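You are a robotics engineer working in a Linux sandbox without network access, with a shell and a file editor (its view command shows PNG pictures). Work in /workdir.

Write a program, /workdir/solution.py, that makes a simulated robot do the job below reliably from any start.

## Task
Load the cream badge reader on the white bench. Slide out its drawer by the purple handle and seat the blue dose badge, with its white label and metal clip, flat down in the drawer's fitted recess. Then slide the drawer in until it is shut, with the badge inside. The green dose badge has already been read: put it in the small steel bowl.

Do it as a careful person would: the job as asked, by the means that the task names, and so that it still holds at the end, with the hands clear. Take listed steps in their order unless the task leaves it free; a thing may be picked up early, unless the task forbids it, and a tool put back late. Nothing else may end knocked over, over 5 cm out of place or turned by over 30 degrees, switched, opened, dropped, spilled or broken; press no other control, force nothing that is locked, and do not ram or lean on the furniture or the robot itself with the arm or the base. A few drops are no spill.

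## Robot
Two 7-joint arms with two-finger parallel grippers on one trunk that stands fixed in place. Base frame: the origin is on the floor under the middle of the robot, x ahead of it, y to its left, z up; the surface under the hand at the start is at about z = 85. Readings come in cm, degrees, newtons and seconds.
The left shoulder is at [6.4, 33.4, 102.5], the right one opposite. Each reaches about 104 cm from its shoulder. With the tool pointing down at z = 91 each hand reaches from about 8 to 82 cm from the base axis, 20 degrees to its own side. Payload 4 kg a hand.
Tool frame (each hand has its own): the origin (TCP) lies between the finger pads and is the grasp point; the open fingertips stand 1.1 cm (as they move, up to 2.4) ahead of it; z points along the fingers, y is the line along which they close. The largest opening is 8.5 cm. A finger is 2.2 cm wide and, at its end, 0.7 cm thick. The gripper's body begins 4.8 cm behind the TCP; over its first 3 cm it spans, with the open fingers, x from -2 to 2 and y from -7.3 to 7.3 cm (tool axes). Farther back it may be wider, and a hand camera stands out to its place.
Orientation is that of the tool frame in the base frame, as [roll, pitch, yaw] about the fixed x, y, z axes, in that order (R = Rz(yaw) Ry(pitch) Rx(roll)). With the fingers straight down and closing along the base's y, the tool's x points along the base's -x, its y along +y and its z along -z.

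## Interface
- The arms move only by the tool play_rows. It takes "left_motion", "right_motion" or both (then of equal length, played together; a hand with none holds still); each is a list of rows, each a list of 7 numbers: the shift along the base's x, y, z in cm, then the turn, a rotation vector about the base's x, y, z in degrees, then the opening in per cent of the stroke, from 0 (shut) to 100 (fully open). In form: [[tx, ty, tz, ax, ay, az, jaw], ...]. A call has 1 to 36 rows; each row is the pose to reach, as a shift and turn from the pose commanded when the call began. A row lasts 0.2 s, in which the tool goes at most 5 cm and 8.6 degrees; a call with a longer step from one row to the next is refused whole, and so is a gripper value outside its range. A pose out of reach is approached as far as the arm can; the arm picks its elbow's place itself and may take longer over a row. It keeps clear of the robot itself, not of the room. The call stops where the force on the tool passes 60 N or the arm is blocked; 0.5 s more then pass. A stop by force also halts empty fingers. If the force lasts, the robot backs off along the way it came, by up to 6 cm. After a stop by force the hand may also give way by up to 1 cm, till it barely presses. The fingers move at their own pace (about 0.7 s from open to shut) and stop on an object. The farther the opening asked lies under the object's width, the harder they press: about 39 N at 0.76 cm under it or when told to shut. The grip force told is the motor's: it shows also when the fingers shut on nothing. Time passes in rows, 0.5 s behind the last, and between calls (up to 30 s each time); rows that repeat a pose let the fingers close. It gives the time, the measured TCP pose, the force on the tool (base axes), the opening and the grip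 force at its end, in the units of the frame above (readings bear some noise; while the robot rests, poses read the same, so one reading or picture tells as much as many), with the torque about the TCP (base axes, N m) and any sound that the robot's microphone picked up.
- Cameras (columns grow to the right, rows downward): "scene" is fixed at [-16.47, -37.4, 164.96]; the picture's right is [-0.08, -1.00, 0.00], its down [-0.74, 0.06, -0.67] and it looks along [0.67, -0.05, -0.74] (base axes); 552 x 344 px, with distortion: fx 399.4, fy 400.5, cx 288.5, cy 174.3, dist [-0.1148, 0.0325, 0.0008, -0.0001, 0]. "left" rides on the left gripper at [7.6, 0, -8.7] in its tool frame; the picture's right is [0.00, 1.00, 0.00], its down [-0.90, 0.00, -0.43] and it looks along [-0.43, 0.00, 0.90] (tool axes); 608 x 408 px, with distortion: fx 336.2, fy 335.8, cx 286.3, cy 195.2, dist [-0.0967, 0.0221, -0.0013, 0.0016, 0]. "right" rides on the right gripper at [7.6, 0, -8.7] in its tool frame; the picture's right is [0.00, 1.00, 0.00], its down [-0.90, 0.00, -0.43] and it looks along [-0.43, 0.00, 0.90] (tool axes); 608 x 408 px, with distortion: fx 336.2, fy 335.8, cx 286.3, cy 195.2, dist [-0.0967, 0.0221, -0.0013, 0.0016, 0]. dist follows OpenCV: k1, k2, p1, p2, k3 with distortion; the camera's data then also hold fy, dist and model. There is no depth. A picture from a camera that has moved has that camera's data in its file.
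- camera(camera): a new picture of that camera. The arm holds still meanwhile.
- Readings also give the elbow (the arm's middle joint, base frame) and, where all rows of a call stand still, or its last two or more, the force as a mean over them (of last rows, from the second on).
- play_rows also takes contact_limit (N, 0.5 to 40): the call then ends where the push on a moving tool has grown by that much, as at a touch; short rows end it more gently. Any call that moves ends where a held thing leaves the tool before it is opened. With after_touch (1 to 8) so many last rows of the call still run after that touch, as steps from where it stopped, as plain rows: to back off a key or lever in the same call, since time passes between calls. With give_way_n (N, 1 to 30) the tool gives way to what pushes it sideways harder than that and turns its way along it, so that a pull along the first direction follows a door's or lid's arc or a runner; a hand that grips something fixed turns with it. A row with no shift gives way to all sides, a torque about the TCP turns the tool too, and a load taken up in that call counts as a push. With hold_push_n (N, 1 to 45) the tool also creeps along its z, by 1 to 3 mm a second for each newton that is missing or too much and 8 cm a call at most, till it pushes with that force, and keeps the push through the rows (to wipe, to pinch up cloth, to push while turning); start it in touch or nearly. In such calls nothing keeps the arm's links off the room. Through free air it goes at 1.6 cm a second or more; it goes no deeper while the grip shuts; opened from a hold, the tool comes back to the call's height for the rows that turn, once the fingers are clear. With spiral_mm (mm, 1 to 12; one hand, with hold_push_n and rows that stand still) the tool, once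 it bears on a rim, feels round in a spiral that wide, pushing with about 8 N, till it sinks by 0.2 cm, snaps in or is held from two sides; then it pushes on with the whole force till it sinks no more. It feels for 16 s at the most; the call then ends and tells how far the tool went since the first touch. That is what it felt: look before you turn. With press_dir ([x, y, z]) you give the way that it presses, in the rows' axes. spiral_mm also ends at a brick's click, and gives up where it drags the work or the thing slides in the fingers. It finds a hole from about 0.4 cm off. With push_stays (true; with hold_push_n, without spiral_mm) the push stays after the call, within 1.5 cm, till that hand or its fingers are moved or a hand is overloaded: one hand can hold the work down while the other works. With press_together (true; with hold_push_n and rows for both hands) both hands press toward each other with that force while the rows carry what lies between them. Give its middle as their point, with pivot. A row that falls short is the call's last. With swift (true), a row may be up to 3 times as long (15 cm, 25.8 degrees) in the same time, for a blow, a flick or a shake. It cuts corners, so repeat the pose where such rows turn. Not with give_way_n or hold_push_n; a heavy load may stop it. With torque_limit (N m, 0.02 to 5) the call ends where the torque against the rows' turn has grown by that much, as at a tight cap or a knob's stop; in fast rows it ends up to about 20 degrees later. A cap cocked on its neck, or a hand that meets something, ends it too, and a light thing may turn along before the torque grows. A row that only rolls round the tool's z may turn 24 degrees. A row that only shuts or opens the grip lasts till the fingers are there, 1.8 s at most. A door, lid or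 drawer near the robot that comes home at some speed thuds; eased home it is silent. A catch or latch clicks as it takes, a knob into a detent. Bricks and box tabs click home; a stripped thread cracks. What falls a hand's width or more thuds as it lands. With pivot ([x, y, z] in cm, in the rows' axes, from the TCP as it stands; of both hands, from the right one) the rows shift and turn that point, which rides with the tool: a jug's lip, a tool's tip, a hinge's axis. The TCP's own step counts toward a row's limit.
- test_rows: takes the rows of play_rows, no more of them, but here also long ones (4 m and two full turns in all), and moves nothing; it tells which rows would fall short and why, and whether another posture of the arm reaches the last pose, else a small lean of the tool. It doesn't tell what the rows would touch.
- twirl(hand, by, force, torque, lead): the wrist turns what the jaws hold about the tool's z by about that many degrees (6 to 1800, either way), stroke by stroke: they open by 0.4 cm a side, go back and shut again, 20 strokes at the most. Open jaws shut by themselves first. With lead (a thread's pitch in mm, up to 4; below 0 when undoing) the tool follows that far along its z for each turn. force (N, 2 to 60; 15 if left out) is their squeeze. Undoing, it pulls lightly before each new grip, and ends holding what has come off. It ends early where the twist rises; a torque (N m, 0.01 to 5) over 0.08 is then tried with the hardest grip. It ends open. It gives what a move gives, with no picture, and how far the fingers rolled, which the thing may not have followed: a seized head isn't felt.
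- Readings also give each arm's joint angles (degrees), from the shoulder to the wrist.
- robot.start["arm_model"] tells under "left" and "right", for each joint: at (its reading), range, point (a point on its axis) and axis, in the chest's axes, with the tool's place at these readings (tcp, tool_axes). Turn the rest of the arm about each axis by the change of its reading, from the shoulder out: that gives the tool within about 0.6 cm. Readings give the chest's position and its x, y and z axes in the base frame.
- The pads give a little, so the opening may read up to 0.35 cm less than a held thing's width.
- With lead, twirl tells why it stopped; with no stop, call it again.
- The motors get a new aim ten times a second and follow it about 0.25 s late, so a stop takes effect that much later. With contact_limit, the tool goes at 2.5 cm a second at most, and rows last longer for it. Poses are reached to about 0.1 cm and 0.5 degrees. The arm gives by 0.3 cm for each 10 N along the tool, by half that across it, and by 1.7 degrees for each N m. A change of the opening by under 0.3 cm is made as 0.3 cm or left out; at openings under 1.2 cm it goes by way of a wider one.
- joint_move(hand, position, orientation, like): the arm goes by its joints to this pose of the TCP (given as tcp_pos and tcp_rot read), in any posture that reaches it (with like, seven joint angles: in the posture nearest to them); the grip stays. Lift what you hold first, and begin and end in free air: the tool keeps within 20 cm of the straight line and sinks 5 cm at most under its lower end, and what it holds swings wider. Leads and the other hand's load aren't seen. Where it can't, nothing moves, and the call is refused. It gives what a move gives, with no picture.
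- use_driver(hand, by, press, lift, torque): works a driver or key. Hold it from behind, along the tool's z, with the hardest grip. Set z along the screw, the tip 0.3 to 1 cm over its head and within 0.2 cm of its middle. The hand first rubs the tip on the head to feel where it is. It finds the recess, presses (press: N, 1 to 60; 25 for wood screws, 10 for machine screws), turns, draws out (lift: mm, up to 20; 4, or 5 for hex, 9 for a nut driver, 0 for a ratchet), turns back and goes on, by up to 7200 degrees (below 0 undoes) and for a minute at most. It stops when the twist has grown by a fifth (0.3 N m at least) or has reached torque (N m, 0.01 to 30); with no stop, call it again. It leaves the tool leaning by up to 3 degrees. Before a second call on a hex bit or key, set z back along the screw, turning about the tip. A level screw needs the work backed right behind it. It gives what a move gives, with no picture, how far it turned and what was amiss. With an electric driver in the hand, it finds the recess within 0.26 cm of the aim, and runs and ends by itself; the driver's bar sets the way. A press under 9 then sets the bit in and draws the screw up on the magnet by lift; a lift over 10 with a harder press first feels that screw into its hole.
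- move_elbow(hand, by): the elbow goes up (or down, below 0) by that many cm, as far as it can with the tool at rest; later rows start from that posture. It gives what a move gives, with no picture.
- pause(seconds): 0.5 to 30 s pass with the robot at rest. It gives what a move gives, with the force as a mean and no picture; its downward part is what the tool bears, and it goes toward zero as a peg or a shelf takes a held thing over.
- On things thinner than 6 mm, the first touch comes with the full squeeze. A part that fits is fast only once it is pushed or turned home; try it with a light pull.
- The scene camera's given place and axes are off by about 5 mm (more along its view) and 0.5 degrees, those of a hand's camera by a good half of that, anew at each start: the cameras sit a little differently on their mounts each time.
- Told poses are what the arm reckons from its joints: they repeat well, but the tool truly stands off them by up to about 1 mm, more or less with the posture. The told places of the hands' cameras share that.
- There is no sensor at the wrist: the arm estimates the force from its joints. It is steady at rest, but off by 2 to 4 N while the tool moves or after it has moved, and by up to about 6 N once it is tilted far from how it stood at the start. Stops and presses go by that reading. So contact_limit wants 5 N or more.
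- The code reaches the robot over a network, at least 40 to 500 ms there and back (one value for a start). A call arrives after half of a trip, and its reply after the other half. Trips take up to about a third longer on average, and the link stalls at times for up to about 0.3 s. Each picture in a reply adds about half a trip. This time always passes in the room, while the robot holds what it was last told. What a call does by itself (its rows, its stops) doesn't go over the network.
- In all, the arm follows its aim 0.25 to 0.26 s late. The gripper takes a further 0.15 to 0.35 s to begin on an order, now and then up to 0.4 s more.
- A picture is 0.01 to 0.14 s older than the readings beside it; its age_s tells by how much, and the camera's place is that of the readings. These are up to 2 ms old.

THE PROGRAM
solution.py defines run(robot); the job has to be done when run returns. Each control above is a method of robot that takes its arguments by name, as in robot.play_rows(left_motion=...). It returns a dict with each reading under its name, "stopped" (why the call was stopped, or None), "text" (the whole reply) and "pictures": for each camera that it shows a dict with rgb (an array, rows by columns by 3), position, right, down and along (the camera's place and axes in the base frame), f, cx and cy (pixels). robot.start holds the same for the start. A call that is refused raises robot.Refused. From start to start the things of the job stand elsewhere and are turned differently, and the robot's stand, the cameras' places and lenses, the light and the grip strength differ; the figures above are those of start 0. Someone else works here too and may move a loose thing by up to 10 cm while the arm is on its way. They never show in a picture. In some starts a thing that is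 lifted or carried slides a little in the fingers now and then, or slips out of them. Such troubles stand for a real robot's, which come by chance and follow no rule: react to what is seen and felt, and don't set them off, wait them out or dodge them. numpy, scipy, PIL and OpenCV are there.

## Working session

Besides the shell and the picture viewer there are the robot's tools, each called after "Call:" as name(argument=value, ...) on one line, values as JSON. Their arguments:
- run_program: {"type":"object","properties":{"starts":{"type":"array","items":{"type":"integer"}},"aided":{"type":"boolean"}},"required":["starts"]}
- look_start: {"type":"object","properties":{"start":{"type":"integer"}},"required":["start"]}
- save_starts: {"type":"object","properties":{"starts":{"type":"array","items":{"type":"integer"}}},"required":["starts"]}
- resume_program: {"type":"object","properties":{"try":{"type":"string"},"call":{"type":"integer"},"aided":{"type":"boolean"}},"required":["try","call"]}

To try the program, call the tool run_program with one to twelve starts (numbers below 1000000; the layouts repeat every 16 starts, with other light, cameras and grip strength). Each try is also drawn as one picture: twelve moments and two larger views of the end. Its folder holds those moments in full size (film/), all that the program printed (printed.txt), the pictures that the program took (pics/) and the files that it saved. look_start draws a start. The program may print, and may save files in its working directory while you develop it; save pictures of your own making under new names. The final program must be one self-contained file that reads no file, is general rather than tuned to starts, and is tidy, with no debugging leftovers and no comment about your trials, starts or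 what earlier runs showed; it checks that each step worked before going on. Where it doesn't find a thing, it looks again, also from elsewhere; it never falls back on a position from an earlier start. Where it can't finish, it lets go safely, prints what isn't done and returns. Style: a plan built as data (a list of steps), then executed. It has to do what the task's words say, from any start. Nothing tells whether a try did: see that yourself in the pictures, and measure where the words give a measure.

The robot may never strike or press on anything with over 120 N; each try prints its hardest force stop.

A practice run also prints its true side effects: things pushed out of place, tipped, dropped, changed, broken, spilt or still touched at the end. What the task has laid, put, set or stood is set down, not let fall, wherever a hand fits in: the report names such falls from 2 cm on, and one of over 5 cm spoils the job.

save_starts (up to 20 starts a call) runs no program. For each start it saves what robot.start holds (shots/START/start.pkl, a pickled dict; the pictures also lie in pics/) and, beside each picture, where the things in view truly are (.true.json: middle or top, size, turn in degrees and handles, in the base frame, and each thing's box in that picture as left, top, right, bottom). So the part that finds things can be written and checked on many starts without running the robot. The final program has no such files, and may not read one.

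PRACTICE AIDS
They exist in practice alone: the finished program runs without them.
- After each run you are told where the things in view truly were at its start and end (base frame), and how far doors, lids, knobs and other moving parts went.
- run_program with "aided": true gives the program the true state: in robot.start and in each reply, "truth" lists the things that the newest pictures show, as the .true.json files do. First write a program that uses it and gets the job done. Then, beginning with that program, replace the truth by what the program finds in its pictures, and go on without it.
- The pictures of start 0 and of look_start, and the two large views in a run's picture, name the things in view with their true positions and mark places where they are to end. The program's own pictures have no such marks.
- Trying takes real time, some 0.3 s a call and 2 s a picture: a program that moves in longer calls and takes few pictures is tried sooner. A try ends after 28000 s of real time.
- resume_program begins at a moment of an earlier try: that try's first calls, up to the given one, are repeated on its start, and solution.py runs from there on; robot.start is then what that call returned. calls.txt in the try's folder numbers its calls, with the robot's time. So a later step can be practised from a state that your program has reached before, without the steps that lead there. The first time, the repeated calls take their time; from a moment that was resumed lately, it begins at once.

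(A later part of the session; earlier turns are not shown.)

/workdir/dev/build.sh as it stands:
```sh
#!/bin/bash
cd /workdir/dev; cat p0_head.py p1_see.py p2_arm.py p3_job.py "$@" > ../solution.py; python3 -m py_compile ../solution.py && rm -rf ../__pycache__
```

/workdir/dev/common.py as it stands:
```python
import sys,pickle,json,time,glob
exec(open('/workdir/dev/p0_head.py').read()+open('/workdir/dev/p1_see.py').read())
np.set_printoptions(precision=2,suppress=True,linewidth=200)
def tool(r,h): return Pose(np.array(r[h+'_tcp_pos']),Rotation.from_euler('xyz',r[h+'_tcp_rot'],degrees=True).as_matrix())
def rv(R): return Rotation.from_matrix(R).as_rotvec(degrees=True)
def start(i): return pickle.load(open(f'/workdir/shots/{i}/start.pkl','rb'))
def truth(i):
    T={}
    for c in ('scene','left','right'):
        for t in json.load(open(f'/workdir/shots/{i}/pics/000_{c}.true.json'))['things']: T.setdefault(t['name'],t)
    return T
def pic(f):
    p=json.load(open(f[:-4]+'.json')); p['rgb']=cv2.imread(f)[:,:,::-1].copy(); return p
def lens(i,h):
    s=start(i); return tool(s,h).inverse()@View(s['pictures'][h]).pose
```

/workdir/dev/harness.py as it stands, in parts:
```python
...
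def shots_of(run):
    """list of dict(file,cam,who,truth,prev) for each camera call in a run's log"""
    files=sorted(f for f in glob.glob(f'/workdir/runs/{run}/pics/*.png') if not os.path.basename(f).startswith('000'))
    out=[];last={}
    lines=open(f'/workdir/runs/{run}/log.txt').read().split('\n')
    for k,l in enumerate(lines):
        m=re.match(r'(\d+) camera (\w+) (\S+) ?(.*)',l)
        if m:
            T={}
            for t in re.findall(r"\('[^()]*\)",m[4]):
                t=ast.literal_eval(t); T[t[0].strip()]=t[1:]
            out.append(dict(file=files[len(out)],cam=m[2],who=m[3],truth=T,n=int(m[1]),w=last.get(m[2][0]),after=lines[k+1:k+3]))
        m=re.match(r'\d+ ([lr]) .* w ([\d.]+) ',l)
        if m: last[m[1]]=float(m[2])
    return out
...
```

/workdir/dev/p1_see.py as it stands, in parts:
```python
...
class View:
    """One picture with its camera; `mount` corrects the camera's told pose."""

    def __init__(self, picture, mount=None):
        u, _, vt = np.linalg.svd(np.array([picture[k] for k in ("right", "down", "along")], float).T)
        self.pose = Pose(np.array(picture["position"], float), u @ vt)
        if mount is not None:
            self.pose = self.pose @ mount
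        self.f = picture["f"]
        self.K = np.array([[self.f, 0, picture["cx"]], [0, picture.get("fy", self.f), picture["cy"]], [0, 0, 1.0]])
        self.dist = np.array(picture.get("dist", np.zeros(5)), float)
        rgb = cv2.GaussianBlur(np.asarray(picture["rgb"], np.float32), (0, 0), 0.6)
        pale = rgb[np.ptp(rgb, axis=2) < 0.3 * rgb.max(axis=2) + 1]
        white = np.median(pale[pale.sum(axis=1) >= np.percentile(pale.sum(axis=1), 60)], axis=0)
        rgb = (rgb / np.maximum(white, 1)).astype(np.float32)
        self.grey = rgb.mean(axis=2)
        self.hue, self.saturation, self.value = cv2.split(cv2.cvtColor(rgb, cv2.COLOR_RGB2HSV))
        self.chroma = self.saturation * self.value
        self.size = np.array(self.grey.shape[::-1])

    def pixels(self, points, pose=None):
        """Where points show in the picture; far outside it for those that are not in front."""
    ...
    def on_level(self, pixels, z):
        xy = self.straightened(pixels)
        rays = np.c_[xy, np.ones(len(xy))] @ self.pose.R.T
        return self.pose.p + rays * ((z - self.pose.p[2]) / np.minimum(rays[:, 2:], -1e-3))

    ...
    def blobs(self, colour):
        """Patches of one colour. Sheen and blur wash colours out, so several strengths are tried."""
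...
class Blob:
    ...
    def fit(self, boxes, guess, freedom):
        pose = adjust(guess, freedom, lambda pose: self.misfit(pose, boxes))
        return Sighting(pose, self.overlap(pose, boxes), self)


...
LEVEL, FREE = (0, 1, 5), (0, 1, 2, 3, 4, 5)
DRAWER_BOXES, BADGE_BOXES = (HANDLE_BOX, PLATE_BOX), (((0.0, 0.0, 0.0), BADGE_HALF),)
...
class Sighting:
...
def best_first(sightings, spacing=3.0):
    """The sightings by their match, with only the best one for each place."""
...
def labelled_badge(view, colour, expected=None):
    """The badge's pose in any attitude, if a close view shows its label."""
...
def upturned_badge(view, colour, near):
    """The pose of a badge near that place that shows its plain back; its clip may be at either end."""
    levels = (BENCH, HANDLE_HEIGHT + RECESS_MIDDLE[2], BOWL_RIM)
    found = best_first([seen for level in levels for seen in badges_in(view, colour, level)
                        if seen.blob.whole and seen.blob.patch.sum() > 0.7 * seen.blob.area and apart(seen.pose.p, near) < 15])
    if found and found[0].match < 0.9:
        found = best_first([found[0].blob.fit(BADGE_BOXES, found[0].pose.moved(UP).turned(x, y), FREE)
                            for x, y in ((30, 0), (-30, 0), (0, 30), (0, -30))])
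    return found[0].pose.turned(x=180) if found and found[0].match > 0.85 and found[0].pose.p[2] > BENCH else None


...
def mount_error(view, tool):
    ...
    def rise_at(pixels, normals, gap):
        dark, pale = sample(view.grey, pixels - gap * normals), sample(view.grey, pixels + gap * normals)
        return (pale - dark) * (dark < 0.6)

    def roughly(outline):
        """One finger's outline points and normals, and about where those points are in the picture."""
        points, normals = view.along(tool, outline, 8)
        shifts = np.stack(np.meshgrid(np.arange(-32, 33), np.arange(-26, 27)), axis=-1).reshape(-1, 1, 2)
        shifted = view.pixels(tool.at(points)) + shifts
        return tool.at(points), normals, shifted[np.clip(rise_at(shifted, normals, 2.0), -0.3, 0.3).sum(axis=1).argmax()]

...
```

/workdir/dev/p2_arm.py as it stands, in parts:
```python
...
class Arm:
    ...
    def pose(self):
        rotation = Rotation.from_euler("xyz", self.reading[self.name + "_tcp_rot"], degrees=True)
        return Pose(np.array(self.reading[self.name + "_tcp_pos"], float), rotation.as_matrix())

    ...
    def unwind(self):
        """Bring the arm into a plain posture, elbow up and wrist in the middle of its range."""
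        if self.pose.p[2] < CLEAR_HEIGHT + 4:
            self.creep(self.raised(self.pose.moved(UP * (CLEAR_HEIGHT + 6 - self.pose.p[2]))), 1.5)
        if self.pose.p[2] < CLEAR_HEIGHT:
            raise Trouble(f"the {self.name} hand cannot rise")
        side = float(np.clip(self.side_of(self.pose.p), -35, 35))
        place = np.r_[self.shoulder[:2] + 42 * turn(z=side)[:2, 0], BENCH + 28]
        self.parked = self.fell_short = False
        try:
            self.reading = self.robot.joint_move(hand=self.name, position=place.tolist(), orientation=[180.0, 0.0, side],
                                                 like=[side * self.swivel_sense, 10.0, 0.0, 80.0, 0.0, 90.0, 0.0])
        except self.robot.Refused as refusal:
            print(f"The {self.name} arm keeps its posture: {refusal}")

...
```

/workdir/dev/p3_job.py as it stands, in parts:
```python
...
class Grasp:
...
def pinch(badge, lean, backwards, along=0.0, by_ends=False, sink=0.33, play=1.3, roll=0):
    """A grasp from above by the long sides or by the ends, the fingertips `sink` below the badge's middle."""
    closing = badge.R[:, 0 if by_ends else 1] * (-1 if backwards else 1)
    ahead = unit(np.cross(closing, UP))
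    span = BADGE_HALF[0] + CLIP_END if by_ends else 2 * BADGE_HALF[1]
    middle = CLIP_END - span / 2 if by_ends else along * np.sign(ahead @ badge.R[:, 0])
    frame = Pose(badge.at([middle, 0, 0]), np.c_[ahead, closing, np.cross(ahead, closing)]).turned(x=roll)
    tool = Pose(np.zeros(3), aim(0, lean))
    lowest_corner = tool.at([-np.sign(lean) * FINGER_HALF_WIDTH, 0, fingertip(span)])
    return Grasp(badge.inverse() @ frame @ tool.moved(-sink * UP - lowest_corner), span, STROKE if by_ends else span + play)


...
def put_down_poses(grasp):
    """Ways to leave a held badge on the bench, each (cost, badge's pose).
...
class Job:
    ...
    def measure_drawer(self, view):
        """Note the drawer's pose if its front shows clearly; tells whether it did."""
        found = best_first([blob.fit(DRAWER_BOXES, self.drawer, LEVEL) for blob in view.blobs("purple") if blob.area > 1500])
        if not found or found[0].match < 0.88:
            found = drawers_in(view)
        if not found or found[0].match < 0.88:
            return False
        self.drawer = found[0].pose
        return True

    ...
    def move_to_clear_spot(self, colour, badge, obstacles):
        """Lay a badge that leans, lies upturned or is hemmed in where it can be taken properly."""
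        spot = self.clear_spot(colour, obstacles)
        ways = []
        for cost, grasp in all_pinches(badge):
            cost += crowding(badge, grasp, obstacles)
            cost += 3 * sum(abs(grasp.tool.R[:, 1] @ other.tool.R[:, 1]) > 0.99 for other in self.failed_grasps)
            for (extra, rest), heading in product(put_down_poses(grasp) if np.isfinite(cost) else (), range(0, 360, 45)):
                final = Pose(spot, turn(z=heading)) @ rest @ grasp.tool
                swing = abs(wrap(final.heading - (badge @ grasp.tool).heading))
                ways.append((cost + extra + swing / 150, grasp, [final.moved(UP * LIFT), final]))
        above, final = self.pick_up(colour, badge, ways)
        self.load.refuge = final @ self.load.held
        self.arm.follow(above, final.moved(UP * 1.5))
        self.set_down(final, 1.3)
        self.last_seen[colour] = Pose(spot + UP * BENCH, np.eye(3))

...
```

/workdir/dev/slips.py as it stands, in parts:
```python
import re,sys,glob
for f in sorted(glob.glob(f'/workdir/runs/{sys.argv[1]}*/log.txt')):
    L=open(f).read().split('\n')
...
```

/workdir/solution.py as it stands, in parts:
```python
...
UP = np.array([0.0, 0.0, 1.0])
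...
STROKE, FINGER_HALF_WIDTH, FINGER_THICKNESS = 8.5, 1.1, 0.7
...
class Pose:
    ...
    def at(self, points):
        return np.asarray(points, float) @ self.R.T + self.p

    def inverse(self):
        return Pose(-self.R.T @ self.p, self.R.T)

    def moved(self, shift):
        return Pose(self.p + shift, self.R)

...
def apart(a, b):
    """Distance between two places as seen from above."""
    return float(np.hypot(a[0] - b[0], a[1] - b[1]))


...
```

```bash
cd /workdir/dev && python3 - <<'E'
def sub(f,*pairs):
    s=open(f).read()
    for a,b in pairs:
        assert s.count(a)==1,(f,a)
        s=s.replace(a,b)
    open(f,'w').write(s)
sub('p1_see.py',
('''    """One picture with its camera; `mount` corrects the camera's told pose."""

    def __init__(self, picture, mount=None):''','''    """One picture with the pose of its camera and, if that rides on a hand, of the tool."""

    def __init__(self, picture):'''),
('''        self.pose = Pose(np.array(picture["position"], float), u @ vt)
        if mount is not None:
            self.pose = self.pose @ mount
''','''        self.pose, self.tool = Pose(np.array(picture["position"], float), u @ vt), None
'''),
('''                        if seen.blob.whole and seen.blob.patch.sum() > 0.7 * seen.blob.area and apart(seen.pose.p, near) < 15])''',
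'''                        if seen.blob.whole and seen.blob.patch.sum() > 0.7 * seen.blob.area
                        and apart(seen.pose.p, near) < 15])'''),
('''        return tool.at(points), normals, shifted[np.clip(rise_at(shifted, normals, 2.0), -0.3, 0.3).sum(axis=1).argmax()]''',
'''        scores = np.clip(rise_at(shifted, normals, 2.0), -0.3, 0.3).sum(axis=1)
        return tool.at(points), normals, shifted[scores.argmax()]'''))
sub('p2_arm.py',
('''        self.parked = self.fell_short = False
        try:
            self.reading = self.robot.joint_move(hand=self.name, position=place.tolist(), orientation=[180.0, 0.0, side],
                                                 like=[side * self.swivel_sense, 10.0, 0.0, 80.0, 0.0, 90.0, 0.0])''',
'''        posture = [side * self.swivel_sense, 10.0, 0.0, 80.0, 0.0, 90.0, 0.0]
        self.parked = self.fell_short = False
        try:
            self.reading = self.robot.joint_move(hand=self.name, position=place.tolist(),
                                                 orientation=[180.0, 0.0, side], like=posture)'''))
sub('p3_job.py',
('''    return Grasp(badge.inverse() @ frame @ tool.moved(-sink * UP - lowest_corner), span, STROKE if by_ends else span + play)''',
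'''    opening = STROKE if by_ends else span + play
    return Grasp(badge.inverse() @ frame @ tool.moved(-sink * UP - lowest_corner), span, opening)'''),
('''        found = best_first([blob.fit(DRAWER_BOXES, self.drawer, LEVEL) for blob in view.blobs("purple") if blob.area > 1500])''',
'''        fronts = [blob for blob in view.blobs("purple") if blob.area > 1500]
        found = best_first([blob.fit(DRAWER_BOXES, self.drawer, LEVEL) for blob in fronts])'''),
('''            for (extra, rest), heading in product(put_down_poses(grasp) if np.isfinite(cost) else (), range(0, 360, 45)):''',
'''            rests = put_down_poses(grasp) if np.isfinite(cost) else ()
            for (extra, rest), heading in product(rests, range(0, 360, 45)):'''))
E
./build.sh && cd .. && awk 'length>120' solution.py; grep -n "open(\|truth\|dev only\|log.txt" solution.py; md5sum solution.py; cp solution.py dev/clean_v1.py
```

```text
2d23a2a484c62deeb67f96b5279ac67b  solution.py
```

Call:
run_program(starts=[108,109,110,111,112,113,114,115,116,117,118,119])

```text
start 108: the program ran to its end; ended at 205 s after 94 calls; force stops 0; side effects: none; picture: runs/023_start108/film.png
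truly, at the start (base frame, cm): badge reader drawer middle [88.6, -32.0, 88.0], slid to 0.0 (shut 0.0, open 10.0); blue dose badge middle [58.1, -28.9, 85.4], turned 90.0 degrees; badge reader bay top [91.3, -31.8, 87.5], turned -85.0 degrees; green dose badge middle [45.6, -20.1, 85.4], turned -6.0 degrees; steel gallipot middle [59.4, 3.5, 87.2], turned -112.0 degrees; gauge zero key middle [68.1, 19.1, 87.4], slid to -0.0 (shut 0.0, open 0.3); gauge power key middle [67.9, 21.4, 87.4], slid to -0.0 (shut 0.0, open 0.3); third plate cassette middle [80.5, 3.5, 88.7], turned -81.0 degrees; second plate cassette middle [80.5, 3.5, 87.2], turned -83.0 degrees; first plate cassette middle [80.5, 3.5, 85.7], turned -85.0 degrees; force gauge middle [73.5, 23.9, 87.0], turned -85.0 degrees
truly, at the end (base frame, cm): badge reader drawer middle [88.6, -32.0, 88.0], slid to 0.0 (shut 0.0, open 10.0); blue dose badge middle [91.2, -31.9, 87.9], turned 95.0 degrees; green dose badge middle [59.2, 4.2, 88.2], turned 5.0 degrees; steel gallipot middle [59.3, 3.3, 87.2], turned -112.0 degrees; thin aluminium filter middle [47.4, 62.9, 85.3], turned 5.0 degrees; gauge power key middle [67.9, 21.4, 87.4], slid to -0.0 (shut 0.0, open 0.3)
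truly, parts that move: badge reader drawer slides from 0 (shut) to 100 (open) mm: 0 at the start, 0 to 98.4 on the way, 0 at the end; gauge zero key slides from 0 (shut) to 3 (open) mm: -0 at the start, -0 to -0 on the way, -0 at the end; gauge power key slides from 0 (shut) to 3 (open) mm: -0 at the start, -0 to -0 on the way, -0 at the end; badge read key slides from 0 (shut) to 3 (open) mm: -0 at the start, -0 to -0 on the way, -0 at the end; badge clear key slides from 0 (shut) to 3 (open) mm: -0 at the start, -0 to -0 on the way, -0 at the end
All done.

start 109: the program ran to its end; ended at 179 s after 92 calls; force stops 0; side effects: none; picture: runs/023_start109/film.png
truly, at the start (base frame, cm): badge reader drawer middle [39.8, -87.4, 88.0], slid to 0.0 (shut 0.0, open 10.0); blue dose badge middle [23.5, -66.7, 85.4], turned -123.0 degrees; green dose badge middle [31.3, -51.5, 85.4], turned -39.0 degrees; steel gallipot middle [44.8, -34.2, 87.2], turned 21.0 degrees; third plate cassette middle [60.6, -57.6, 88.7], turned -129.0 degrees; second plate cassette middle [60.6, -57.6, 87.2], turned -131.0 degrees; first plate cassette middle [60.6, -57.6, 85.7], turned -133.0 degrees; badge read key middle [45.0, -87.5, 96.4], slid to -0.0 (shut 0.0, open 0.3); gauge zero key middle [63.8, -37.9, 87.4], slid to -0.0 (shut 0.0, open 0.3); badge clear key middle [40.2, -92.6, 96.4], slid to -0.0 (shut 0.0, open 0.3); gauge power key middle [65.4, -36.2, 87.4], slid to -0.0 (shut 0.0, open 0.3); badge reader middle [46.3, -93.5, 90.5], turned -133.0 degrees; force gauge middle [71.0, -38.6, 87.0], turned -133.0 degrees
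truly, at the end (base frame, cm): badge reader drawer middle [39.8, -87.4, 88.0], slid to 0.0 (shut 0.0, open 10.0); green dose badge middle [45.0, -33.5, 88.2], turned -1.0 degrees; steel gallipot middle [45.0, -34.4, 87.2], turned 21.0 degrees; gauge zero key middle [63.8, -37.9, 87.4], slid to -0.0 (shut 0.0, open 0.3); gauge power key middle [65.4, -36.2, 87.4], slid to -0.0 (shut 0.0, open 0.3); third plate cassette middle [60.6, -57.6, 88.7], turned -129.0 degrees; second plate cassette middle [60.6, -57.6, 87.2], turned -131.0 degrees
truly, parts that move: badge reader drawer slides from 0 (shut) to 100 (open) mm: 0 at the start, 0 to 98.2 on the way, 0 at the end; badge read key slides from 0 (shut) to 3 (open) mm: -0 at the start, -0 to -0 on the way, -0 at the end; gauge zero key slides from 0 (shut) to 3 (open) mm: -0 at the start, -0 to -0 on the way, -0 at the end; badge clear key slides from 0 (shut) to 3 (open) mm: -0 at the start, -0 to -0 on the way, -0 at the end; gauge power key slides from 0 (shut) to 3 (open) mm: -0 at the start, -0 to -0 on the way, -0 at the end
All done.

start 110: the program ran to its end; ended at 175 s after 89 calls; force stops 0; side effects: none; picture: runs/023_start110/film.png
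truly, at the start (base frame, cm): badge reader drawer middle [87.9, -43.9, 88.0], slid to 0.0 (shut 0.0, open 10.0); blue dose badge middle [60.5, -39.4, 85.4], turned -130.0 degrees; badge reader bay top [90.5, -44.1, 87.5], turned -95.0 degrees; green dose badge middle [49.5, -23.5, 85.4], turned 17.0 degrees; steel gallipot middle [52.5, 11.6, 87.2], turned 41.0 degrees
truly, at the end (base frame, cm): badge reader drawer middle [87.9, -43.9, 88.0], slid to 0.0 (shut 0.0, open 10.0); blue dose badge middle [90.3, -44.1, 87.9], turned -95.0 degrees; green dose badge middle [52.2, 12.2, 88.2], turned 10.0 degrees; steel gallipot middle [52.5, 11.4, 87.2], turned 42.0 degrees
truly, parts that move: badge reader drawer slides from 0 (shut) to 100 (open) mm: 0 at the start, 0 to 98.3 on the way, 0 at the end; badge clear key slides from 0 (shut) to 3 (open) mm: -0 at the start, -0 to -0 on the way, -0 at the end; badge read key slides from 0 (shut) to 3 (open) mm: -0 at the start, -0 to -0 on the way, -0 at the end; badge drawer slides from 0 (shut) to 540 (open) mm: 0 at the start, 0 to 0 on the way, 0 at the end; gauge zero key slides from 0 (shut) to 3 (open) mm: -0 at the start, -0 to -0 on the way, -0 at the end; gauge power key slides from 0 (shut) to 3 (open) mm: -0 at the start, -0 to -0 on the way, -0 at the end
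All done.

start 111: the program ran to its end; ended at 171 s after 92 calls; force stops 0; side effects: none; picture: runs/023_start111/film.png
truly, at the start (base frame, cm): badge reader drawer middle [88.8, -34.1, 88.0], slid to 0.0 (shut 0.0, open 10.0); blue dose badge middle [60.8, -22.8, 85.4], turned -82.0 degrees; badge reader bay top [91.4, -34.1, 87.5], turned -92.0 degrees; green dose badge middle [50.8, -18.7, 85.4], turned 38.0 degrees; steel gallipot middle [54.0, -4.0, 87.2], turned -60.0 degrees; right top view marker middle [72.3, -47.8, 85.3], turned -82.0 degrees
truly, at the end (base frame, cm): badge reader drawer middle [88.8, -34.1, 88.0], slid to 0.0 (shut 0.0, open 10.0); blue dose badge middle [91.3, -34.1, 87.9], turned -92.0 degrees; green dose badge middle [53.5, -3.3, 88.1], turned 31.0 degrees; steel gallipot middle [54.0, -4.0, 87.2], turned -60.0 degrees
truly, parts that move: badge reader drawer slides from 0 (shut) to 100 (open) mm: 0 at the start, 0 to 97.3 on the way, 0 at the end; badge read key slides from 0 (shut) to 3 (open) mm: -0 at the start, -0 to -0 on the way, -0 at the end; badge clear key slides from 0 (shut) to 3 (open) mm: -0 at the start, -0 to -0 on the way, -0 at the end; gauge zero key slides from 0 (shut) to 3 (open) mm: -0 at the start, -0 to -0 on the way, -0 at the end; gauge power key slides from 0 (shut) to 3 (open) mm: -0 at the start, -0 to -0 on the way, -0 at the end
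All done.

start 112: the program ran to its end; ended at 171 s after 90 calls; force stops 0; side effects: none; picture: runs/023_start112/film.png
truly, at the start (base frame, cm): badge reader drawer middle [51.2, -86.6, 88.0], slid to 0.0 (shut 0.0, open 10.0); blue dose badge middle [41.4, -58.5, 85.4], turned -154.0 degrees; green dose badge middle [38.6, -48.5, 85.4], turned -167.0 degrees; steel gallipot middle [27.3, -57.2, 87.2], turned 27.0 degrees; third plate cassette middle [71.7, -56.6, 88.7], turned -128.0 degrees; second plate cassette middle [71.7, -56.6, 87.2], turned -130.0 degrees; first plate cassette middle [71.7, -56.6, 85.7], turned -132.0 degrees; gauge zero key middle [74.8, -36.9, 87.4], slid to -0.0 (shut 0.0, open 0.3)
truly, at the end (base frame, cm): badge reader drawer middle [51.2, -86.6, 88.0], slid to 0.0 (shut 0.0, open 10.0); green dose badge middle [27.1, -57.9, 88.1], turned 162.0 degrees; steel gallipot middle [27.3, -57.1, 87.2], turned 27.0 degrees
truly, parts that move: badge reader drawer slides from 0 (shut) to 100 (open) mm: 0 at the start, 0 to 97.5 on the way, 0 at the end; gauge zero key slides from 0 (shut) to 3 (open) mm: -0 at the start, -0 to -0 on the way, -0 at the end; badge read key slides from 0 (shut) to 3 (open) mm: -0 at the start, -0 to -0 on the way, -0 at the end; badge clear key slides from 0 (shut) to 3 (open) mm: -0 at the start, -0 to -0 on the way, -0 at the end; badge drawer slides from 0 (shut) to 540 (open) mm: 0 at the start, 0 to 0 on the way, 0 at the end; gauge power key slides from 0 (shut) to 3 (open) mm: -0 at the start, -0 to -0 on the way, -0 at the end
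All done.

start 113: the program ran to its end; ended at 209 s after 91 calls; force stops 0; side effects: none; picture: runs/023_start113/film.png
truly, at the start (base frame, cm): badge reader drawer middle [39.9, -90.1, 88.0], slid to 0.0 (shut 0.0, open 10.0); blue dose badge middle [22.6, -60.9, 85.4], turned -67.0 degrees; green dose badge middle [19.3, -51.4, 85.4], turned -68.0 degrees; steel gallipot middle [53.0, -38.2, 87.2], turned 120.0 degrees
truly, at the end (base frame, cm): badge reader drawer middle [39.9, -90.1, 88.0], slid to 0.0 (shut 0.0, open 10.0); green dose badge middle [53.0, -37.5, 88.1], turned -9.0 degrees; steel gallipot middle [52.9, -38.3, 87.2], turned 119.0 degrees; gauge zero key middle [68.8, -43.3, 87.4], slid to -0.0 (shut 0.0, open 0.3)
truly, parts that move: badge reader drawer slides from 0 (shut) to 100 (open) mm: 0 at the start, 0 to 98 on the way, 0 at the end; badge read key slides from 0 (shut) to 3 (open) mm: -0 at the start, -0 to -0 on the way, -0 at the end; badge clear key slides from 0 (shut) to 3 (open) mm: -0 at the start, -0 to -0 on the way, -0 at the end; badge drawer slides from 0 (shut) to 540 (open) mm: 0 at the start, 0 to 0 on the way, 0 at the end; gauge zero key slides from 0 (shut) to 3 (open) mm: -0 at the start, -0 to -0 on the way, -0 at the end; gauge power key slides from 0 (shut) to 3 (open) mm: -0 at the start, -0 to -0 on the way, -0 at the end
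All done.

start 114: the program ran to its end; ended at 185 s after 92 calls; force stops 0; side effects: none; picture: runs/023_start114/film.png
truly, at the start (base frame, cm): badge reader drawer middle [93.5, -24.7, 88.0], slid to 0.0 (shut 0.0, open 10.0); blue dose badge middle [64.3, -18.1, 85.4], turned -14.0 degrees; badge reader bay top [96.1, -24.5, 87.5], turned -86.0 degrees; green dose badge middle [60.3, 0.9, 85.4], turned 141.0 degrees; steel gallipot middle [53.6, 32.2, 87.2], turned -113.0 degrees; gauge zero key middle [73.7, 26.7, 87.4], slid to -0.0 (shut 0.0, open 0.3); gauge power key middle [73.5, 29.0, 87.4], slid to -0.0 (shut 0.0, open 0.3)
truly, at the end (base frame, cm): badge reader drawer middle [93.5, -24.7, 88.0], slid to 0.01 (shut 0.0, open 10.0); green dose badge middle [53.3, 31.8, 88.1], turned 153.0 degrees; steel gallipot middle [53.7, 32.5, 87.2], turned -114.0 degrees
truly, parts that move: badge reader drawer slides from 0 (shut) to 100 (open) mm: 0 at the start, 0 to 99 on the way, 0.1 at the end; gauge zero key slides from 0 (shut) to 3 (open) mm: -0 at the start, -0 to -0 on the way, -0 at the end; gauge power key slides from 0 (shut) to 3 (open) mm: -0 at the start, -0 to -0 on the way, -0 at the end; badge read key slides from 0 (shut) to 3 (open) mm: -0 at the start, -0 to -0 on the way, -0 at the end; badge clear key slides from 0 (shut) to 3 (open) mm: -0 at the start, -0 to -0 on the way, -0 at the end; badge drawer slides from 0 (shut) to 540 (open) mm: 0 at the start, 0 to 0 on the way, 0 at the end
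All done.

start 115: the program ran to its end; ended at 193 s after 91 calls; force stops 0; side effects: none; picture: runs/023_start115/film.png
truly, at the start (base frame, cm): badge reader drawer middle [41.7, -91.9, 88.0], slid to 0.0 (shut 0.0, open 10.0); blue dose badge middle [29.1, -67.9, 85.4], turned 2.0 degrees; green dose badge middle [35.5, -46.6, 85.4], turned 126.0 degrees; steel gallipot middle [49.3, -33.7, 87.2], turned 61.0 degrees; right top view marker middle [19.7, -90.1, 85.3], turned -128.0 degrees; left top view marker middle [15.3, -94.1, 85.3], turned -153.0 degrees; thin aluminium filter middle [91.6, -1.3, 85.3], turned -48.0 degrees; rechargeable cell middle [24.4, -96.7, 87.5], turned -48.0 degrees
truly, at the end (base frame, cm): badge reader drawer middle [41.7, -91.9, 88.0], slid to 0.0 (shut 0.0, open 10.0); green dose badge middle [48.6, -34.0, 88.2], turned 115.0 degrees; steel gallipot middle [49.3, -33.5, 87.2], turned 61.0 degrees
truly, parts that move: badge reader drawer slides from 0 (shut) to 100 (open) mm: 0 at the start, 0 to 98.1 on the way, 0 at the end; badge clear key slides from 0 (shut) to 3 (open) mm: -0 at the start, -0 to -0 on the way, -0 at the end; badge read key slides from 0 (shut) to 3 (open) mm: -0 at the start, -0 to -0 on the way, -0 at the end; gauge zero key slides from 0 (shut) to 3 (open) mm: -0 at the start, -0 to -0 on the way, -0 at the end; gauge power key slides from 0 (shut) to 3 (open) mm: -0 at the start, -0 to -0 on the way, -0 at the end
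All done.

start 116: the program ran to its end; ended at 205 s after 102 calls; force stops 0; side effects: none; picture: runs/023_start116/film.png
truly, at the start (base frame, cm): badge reader drawer middle [92.0, -35.9, 88.0], slid to 0.0 (shut 0.0, open 10.0); blue dose badge middle [64.3, -19.0, 85.4], turned -8.0 degrees; green dose badge middle [58.8, -9.9, 85.4], turned 132.0 degrees; steel gallipot middle [58.9, 21.0, 87.2], turned -39.0 degrees
truly, at the end (base frame, cm): badge reader drawer middle [92.0, -36.0, 88.0], slid to 0.0 (shut 0.0, open 10.0); green dose badge middle [58.5, 20.5, 88.1], turned 139.0 degrees; steel gallipot middle [59.0, 21.1, 87.2], turned -39.0 degrees
truly, parts that move: badge reader drawer slides from 0 (shut) to 100 (open) mm: 0 at the start, 0 to 98.3 on the way, 0 at the end; badge read key slides from 0 (shut) to 3 (open) mm: -0 at the start, -0 to -0 on the way, -0 at the end; badge clear key slides from 0 (shut) to 3 (open) mm: -0 at the start, -0 to -0 on the way, -0 at the end; badge drawer slides from 0 (shut) to 540 (open) mm: 0 at the start, 0 to 0 on the way, 0 at the end; gauge zero key slides from 0 (shut) to 3 (open) mm: -0 at the start, -0 to -0 on the way, -0 at the end; gauge power key slides from 0 (shut) to 3 (open) mm: -0 at the start, -0 to -0 on the way, -0 at the end
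All done.

start 117: the program ran to its end; ended at 168 s after 88 calls; force stops 0; side effects: none; picture: runs/023_start117/film.png
truly, at the start (base frame, cm): badge reader drawer middle [95.3, 46.6, 88.0], slid to 0.0 (shut 0.0, open 10.0); blue dose badge middle [69.2, 21.2, 85.4], turned -74.0 degrees; green dose badge middle [50.0, 28.7, 85.4], turned 102.0 degrees; steel gallipot middle [39.0, 56.0, 87.2], turned -176.0 degrees; gauge zero key middle [44.1, 66.7, 87.4], slid to -0.0 (shut 0.0, open 0.3); gauge power key middle [42.3, 68.2, 87.4], slid to -0.0 (shut 0.0, open 0.3)
truly, at the end (base frame, cm): badge reader drawer middle [95.3, 46.6, 88.0], slid to 0.0 (shut 0.0, open 10.0); green dose badge middle [38.4, 55.9, 88.1], turned 94.0 degrees; steel gallipot middle [39.2, 55.9, 87.2], turned -176.0 degrees; gauge zero key middle [44.1, 66.7, 87.4], slid to -0.0 (shut 0.0, open 0.3)
truly, parts that move: badge reader drawer slides from 0 (shut) to 100 (open) mm: 0 at the start, 0 to 98.9 on the way, 0 at the end; gauge zero key slides from 0 (shut) to 3 (open) mm: -0 at the start, -0 to -0 on the way, -0 at the end; gauge power key slides from 0 (shut) to 3 (open) mm: -0 at the start, -0 to -0 on the way, -0 at the end; badge read key slides from 0 (shut) to 3 (open) mm: -0 at the start, -0 to -0 on the way, -0 at the end; badge clear key slides from 0 (shut) to 3 (open) mm: -0 at the start, -0 to -0 on the way, -0 at the end; badge drawer slides from 0 (shut) to 540 (open) mm: 0 at the start, 0 to 0 on the way, 0 at the end
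All done.

start 118: the program ran to its end; ended at 184 s after 92 calls; force stops 0; side effects: none; picture: runs/023_start118/film.png
truly, at the start (base frame, cm): badge reader drawer middle [93.5, -36.8, 88.0], slid to 0.0 (shut 0.0, open 10.0); blue dose badge middle [59.9, -26.0, 85.4], turned -99.0 degrees; badge reader bay top [96.2, -37.0, 87.5], turned -93.0 degrees; green dose badge middle [57.5, -19.0, 85.4], turned 103.0 degrees; steel gallipot middle [57.3, 8.1, 87.2], turned 171.0 degrees; gauge zero key middle [80.5, 16.6, 87.4], slid to -0.0 (shut 0.0, open 0.3); gauge power key middle [80.7, 18.9, 87.4], slid to -0.0 (shut 0.0, open 0.3)
truly, at the end (base frame, cm): badge reader drawer middle [93.5, -36.8, 88.0], slid to 0.0 (shut 0.0, open 10.0); blue dose badge middle [96.1, -36.9, 87.9], turned -94.0 degrees; green dose badge middle [57.2, 8.9, 88.2], turned 5.0 degrees; steel gallipot middle [57.3, 8.0, 87.2], turned 171.0 degrees
truly, parts that move: badge reader drawer slides from 0 (shut) to 100 (open) mm: 0 at the start, 0 to 97.8 on the way, 0 at the end; gauge zero key slides from 0 (shut) to 3 (open) mm: -0 at the start, -0 to -0 on the way, -0 at the end; gauge power key slides from 0 (shut) to 3 (open) mm: -0 at the start, -0 to -0 on the way, -0 at the end; badge clear key slides from 0 (shut) to 3 (open) mm: -0 at the start, -0 to -0 on the way, -0 at the end; badge read key slides from 0 (shut) to 3 (open) mm: -0 at the start, -0 to -0 on the way, -0 at the end; badge drawer slides from 0 (shut) to 540 (open) mm: 0 at the start, 0 to 0 on the way, 0 at the end
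All done.

start 119: the program ran to its end; ended at 192 s after 91 calls; force stops 0; side effects: none; picture: runs/023_start119/film.png
truly, at the start (base frame, cm): badge reader drawer middle [95.3, -33.8, 88.0], slid to 0.0 (shut 0.0, open 10.0); blue dose badge middle [65.9, -15.3, 85.4], turned -19.0 degrees; green dose badge middle [58.0, -10.0, 85.4], turned -108.0 degrees; steel gallipot middle [51.9, 26.4, 87.2], turned -85.0 degrees; gauge zero key middle [78.3, 18.5, 87.4], slid to -0.0 (shut 0.0, open 0.3); gauge power key middle [78.2, 20.8, 87.4], slid to -0.0 (shut 0.0, open 0.3); third plate cassette middle [89.6, 2.1, 88.7], turned -85.0 degrees; second plate cassette middle [89.6, 2.1, 87.2], turned -87.0 degrees; force gauge middle [83.9, 23.0, 87.0], turned -89.0 degrees; first plate cassette middle [89.6, 2.1, 85.7], turned -89.0 degrees
truly, at the end (base frame, cm): badge reader drawer middle [95.3, -33.8, 88.0], slid to 0.0 (shut 0.0, open 10.0); green dose badge middle [51.6, 26.4, 87.8], turned -90.0 degrees; steel gallipot middle [51.9, 26.4, 87.2], turned -86.0 degrees
truly, parts that move: badge reader drawer slides from 0 (shut) to 100 (open) mm: 0 at the start, 0 to 97.9 on the way, 0 at the end; gauge zero key slides from 0 (shut) to 3 (open) mm: -0 at the start, -0 to -0 on the way, -0 at the end; gauge power key slides from 0 (shut) to 3 (open) mm: -0 at the start, -0 to -0 on the way, -0 at the end; badge clear key slides from 0 (shut) to 3 (open) mm: -0 at the start, -0 to -0 on the way, -0 at the end; badge read key slides from 0 (shut) to 3 (open) mm: -0 at the start, -0 to -0 on the way, -0 at the end; badge drawer slides from 0 (shut) to 540 (open) mm: 0 at the start, 0 to 0 on the way, 0 at the end
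All done.
```

```bash
cd /workdir && cat > dev/verify.py <<'E'
# per run: last picture with the drawer out (handle approach before closing) and the last picture (bowl)
import sys,os
os.chdir('/workdir/dev'); sys.path.insert(0,'.')
from common import *
tiles=[]
for d in sorted(glob.glob(f'/workdir/runs/{sys.argv[1]}*')):
    fs=sorted(f for f in glob.glob(d+'/pics/*.png') if not os.path.basename(f).startswith('000'))
    n=int(d.split('start')[1]); T=truth(n%16); dr=np.array(T['badge reader drawer']['centre'])
    def crop(f,place,r):
        p=pic(f); v=View(p); c=v.pixels(np.array(place,float)); h=int(r*v.f/np.linalg.norm(place-v.pose.p))
        im=cv2.getRectSubPix(p['rgb'][:,:,::-1].copy(),(2*h,2*h),(float(c[0]),float(c[1])))
        im=cv2.resize(im,(200,200),interpolation=cv2.INTER_CUBIC).astype(float); return np.uint8(np.clip(im*200/np.percentile(im,92),0,255))
    a=None
    for f in fs[::-1]:
        v=View(pic(f)); b=labelled_badge(v,'blue')
        if b is not None and apart(b.p,dr)<12: a=crop(f,b.p,7.5); break
    g=max(View(pic(fs[-1])).blobs('green'),key=lambda b:b.area)
    t=np.hstack([a,crop(fs[-1],g.view.on_level(g.middle,88)[0],6.5)])
    cv2.putText(t,f'{n} {os.path.basename(f)[:3]}',(2,14),0,0.5,(0,0,255),1); tiles.append(t)
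while len(tiles)%3: tiles.append(tiles[0]*0)
cv2.imwrite('/tmp/v.png',np.vstack([np.hstack(tiles[i:i+3]) for i in range(0,len(tiles),3)]))
E
python3 dev/verify.py 023
```

```text
(no output)
```

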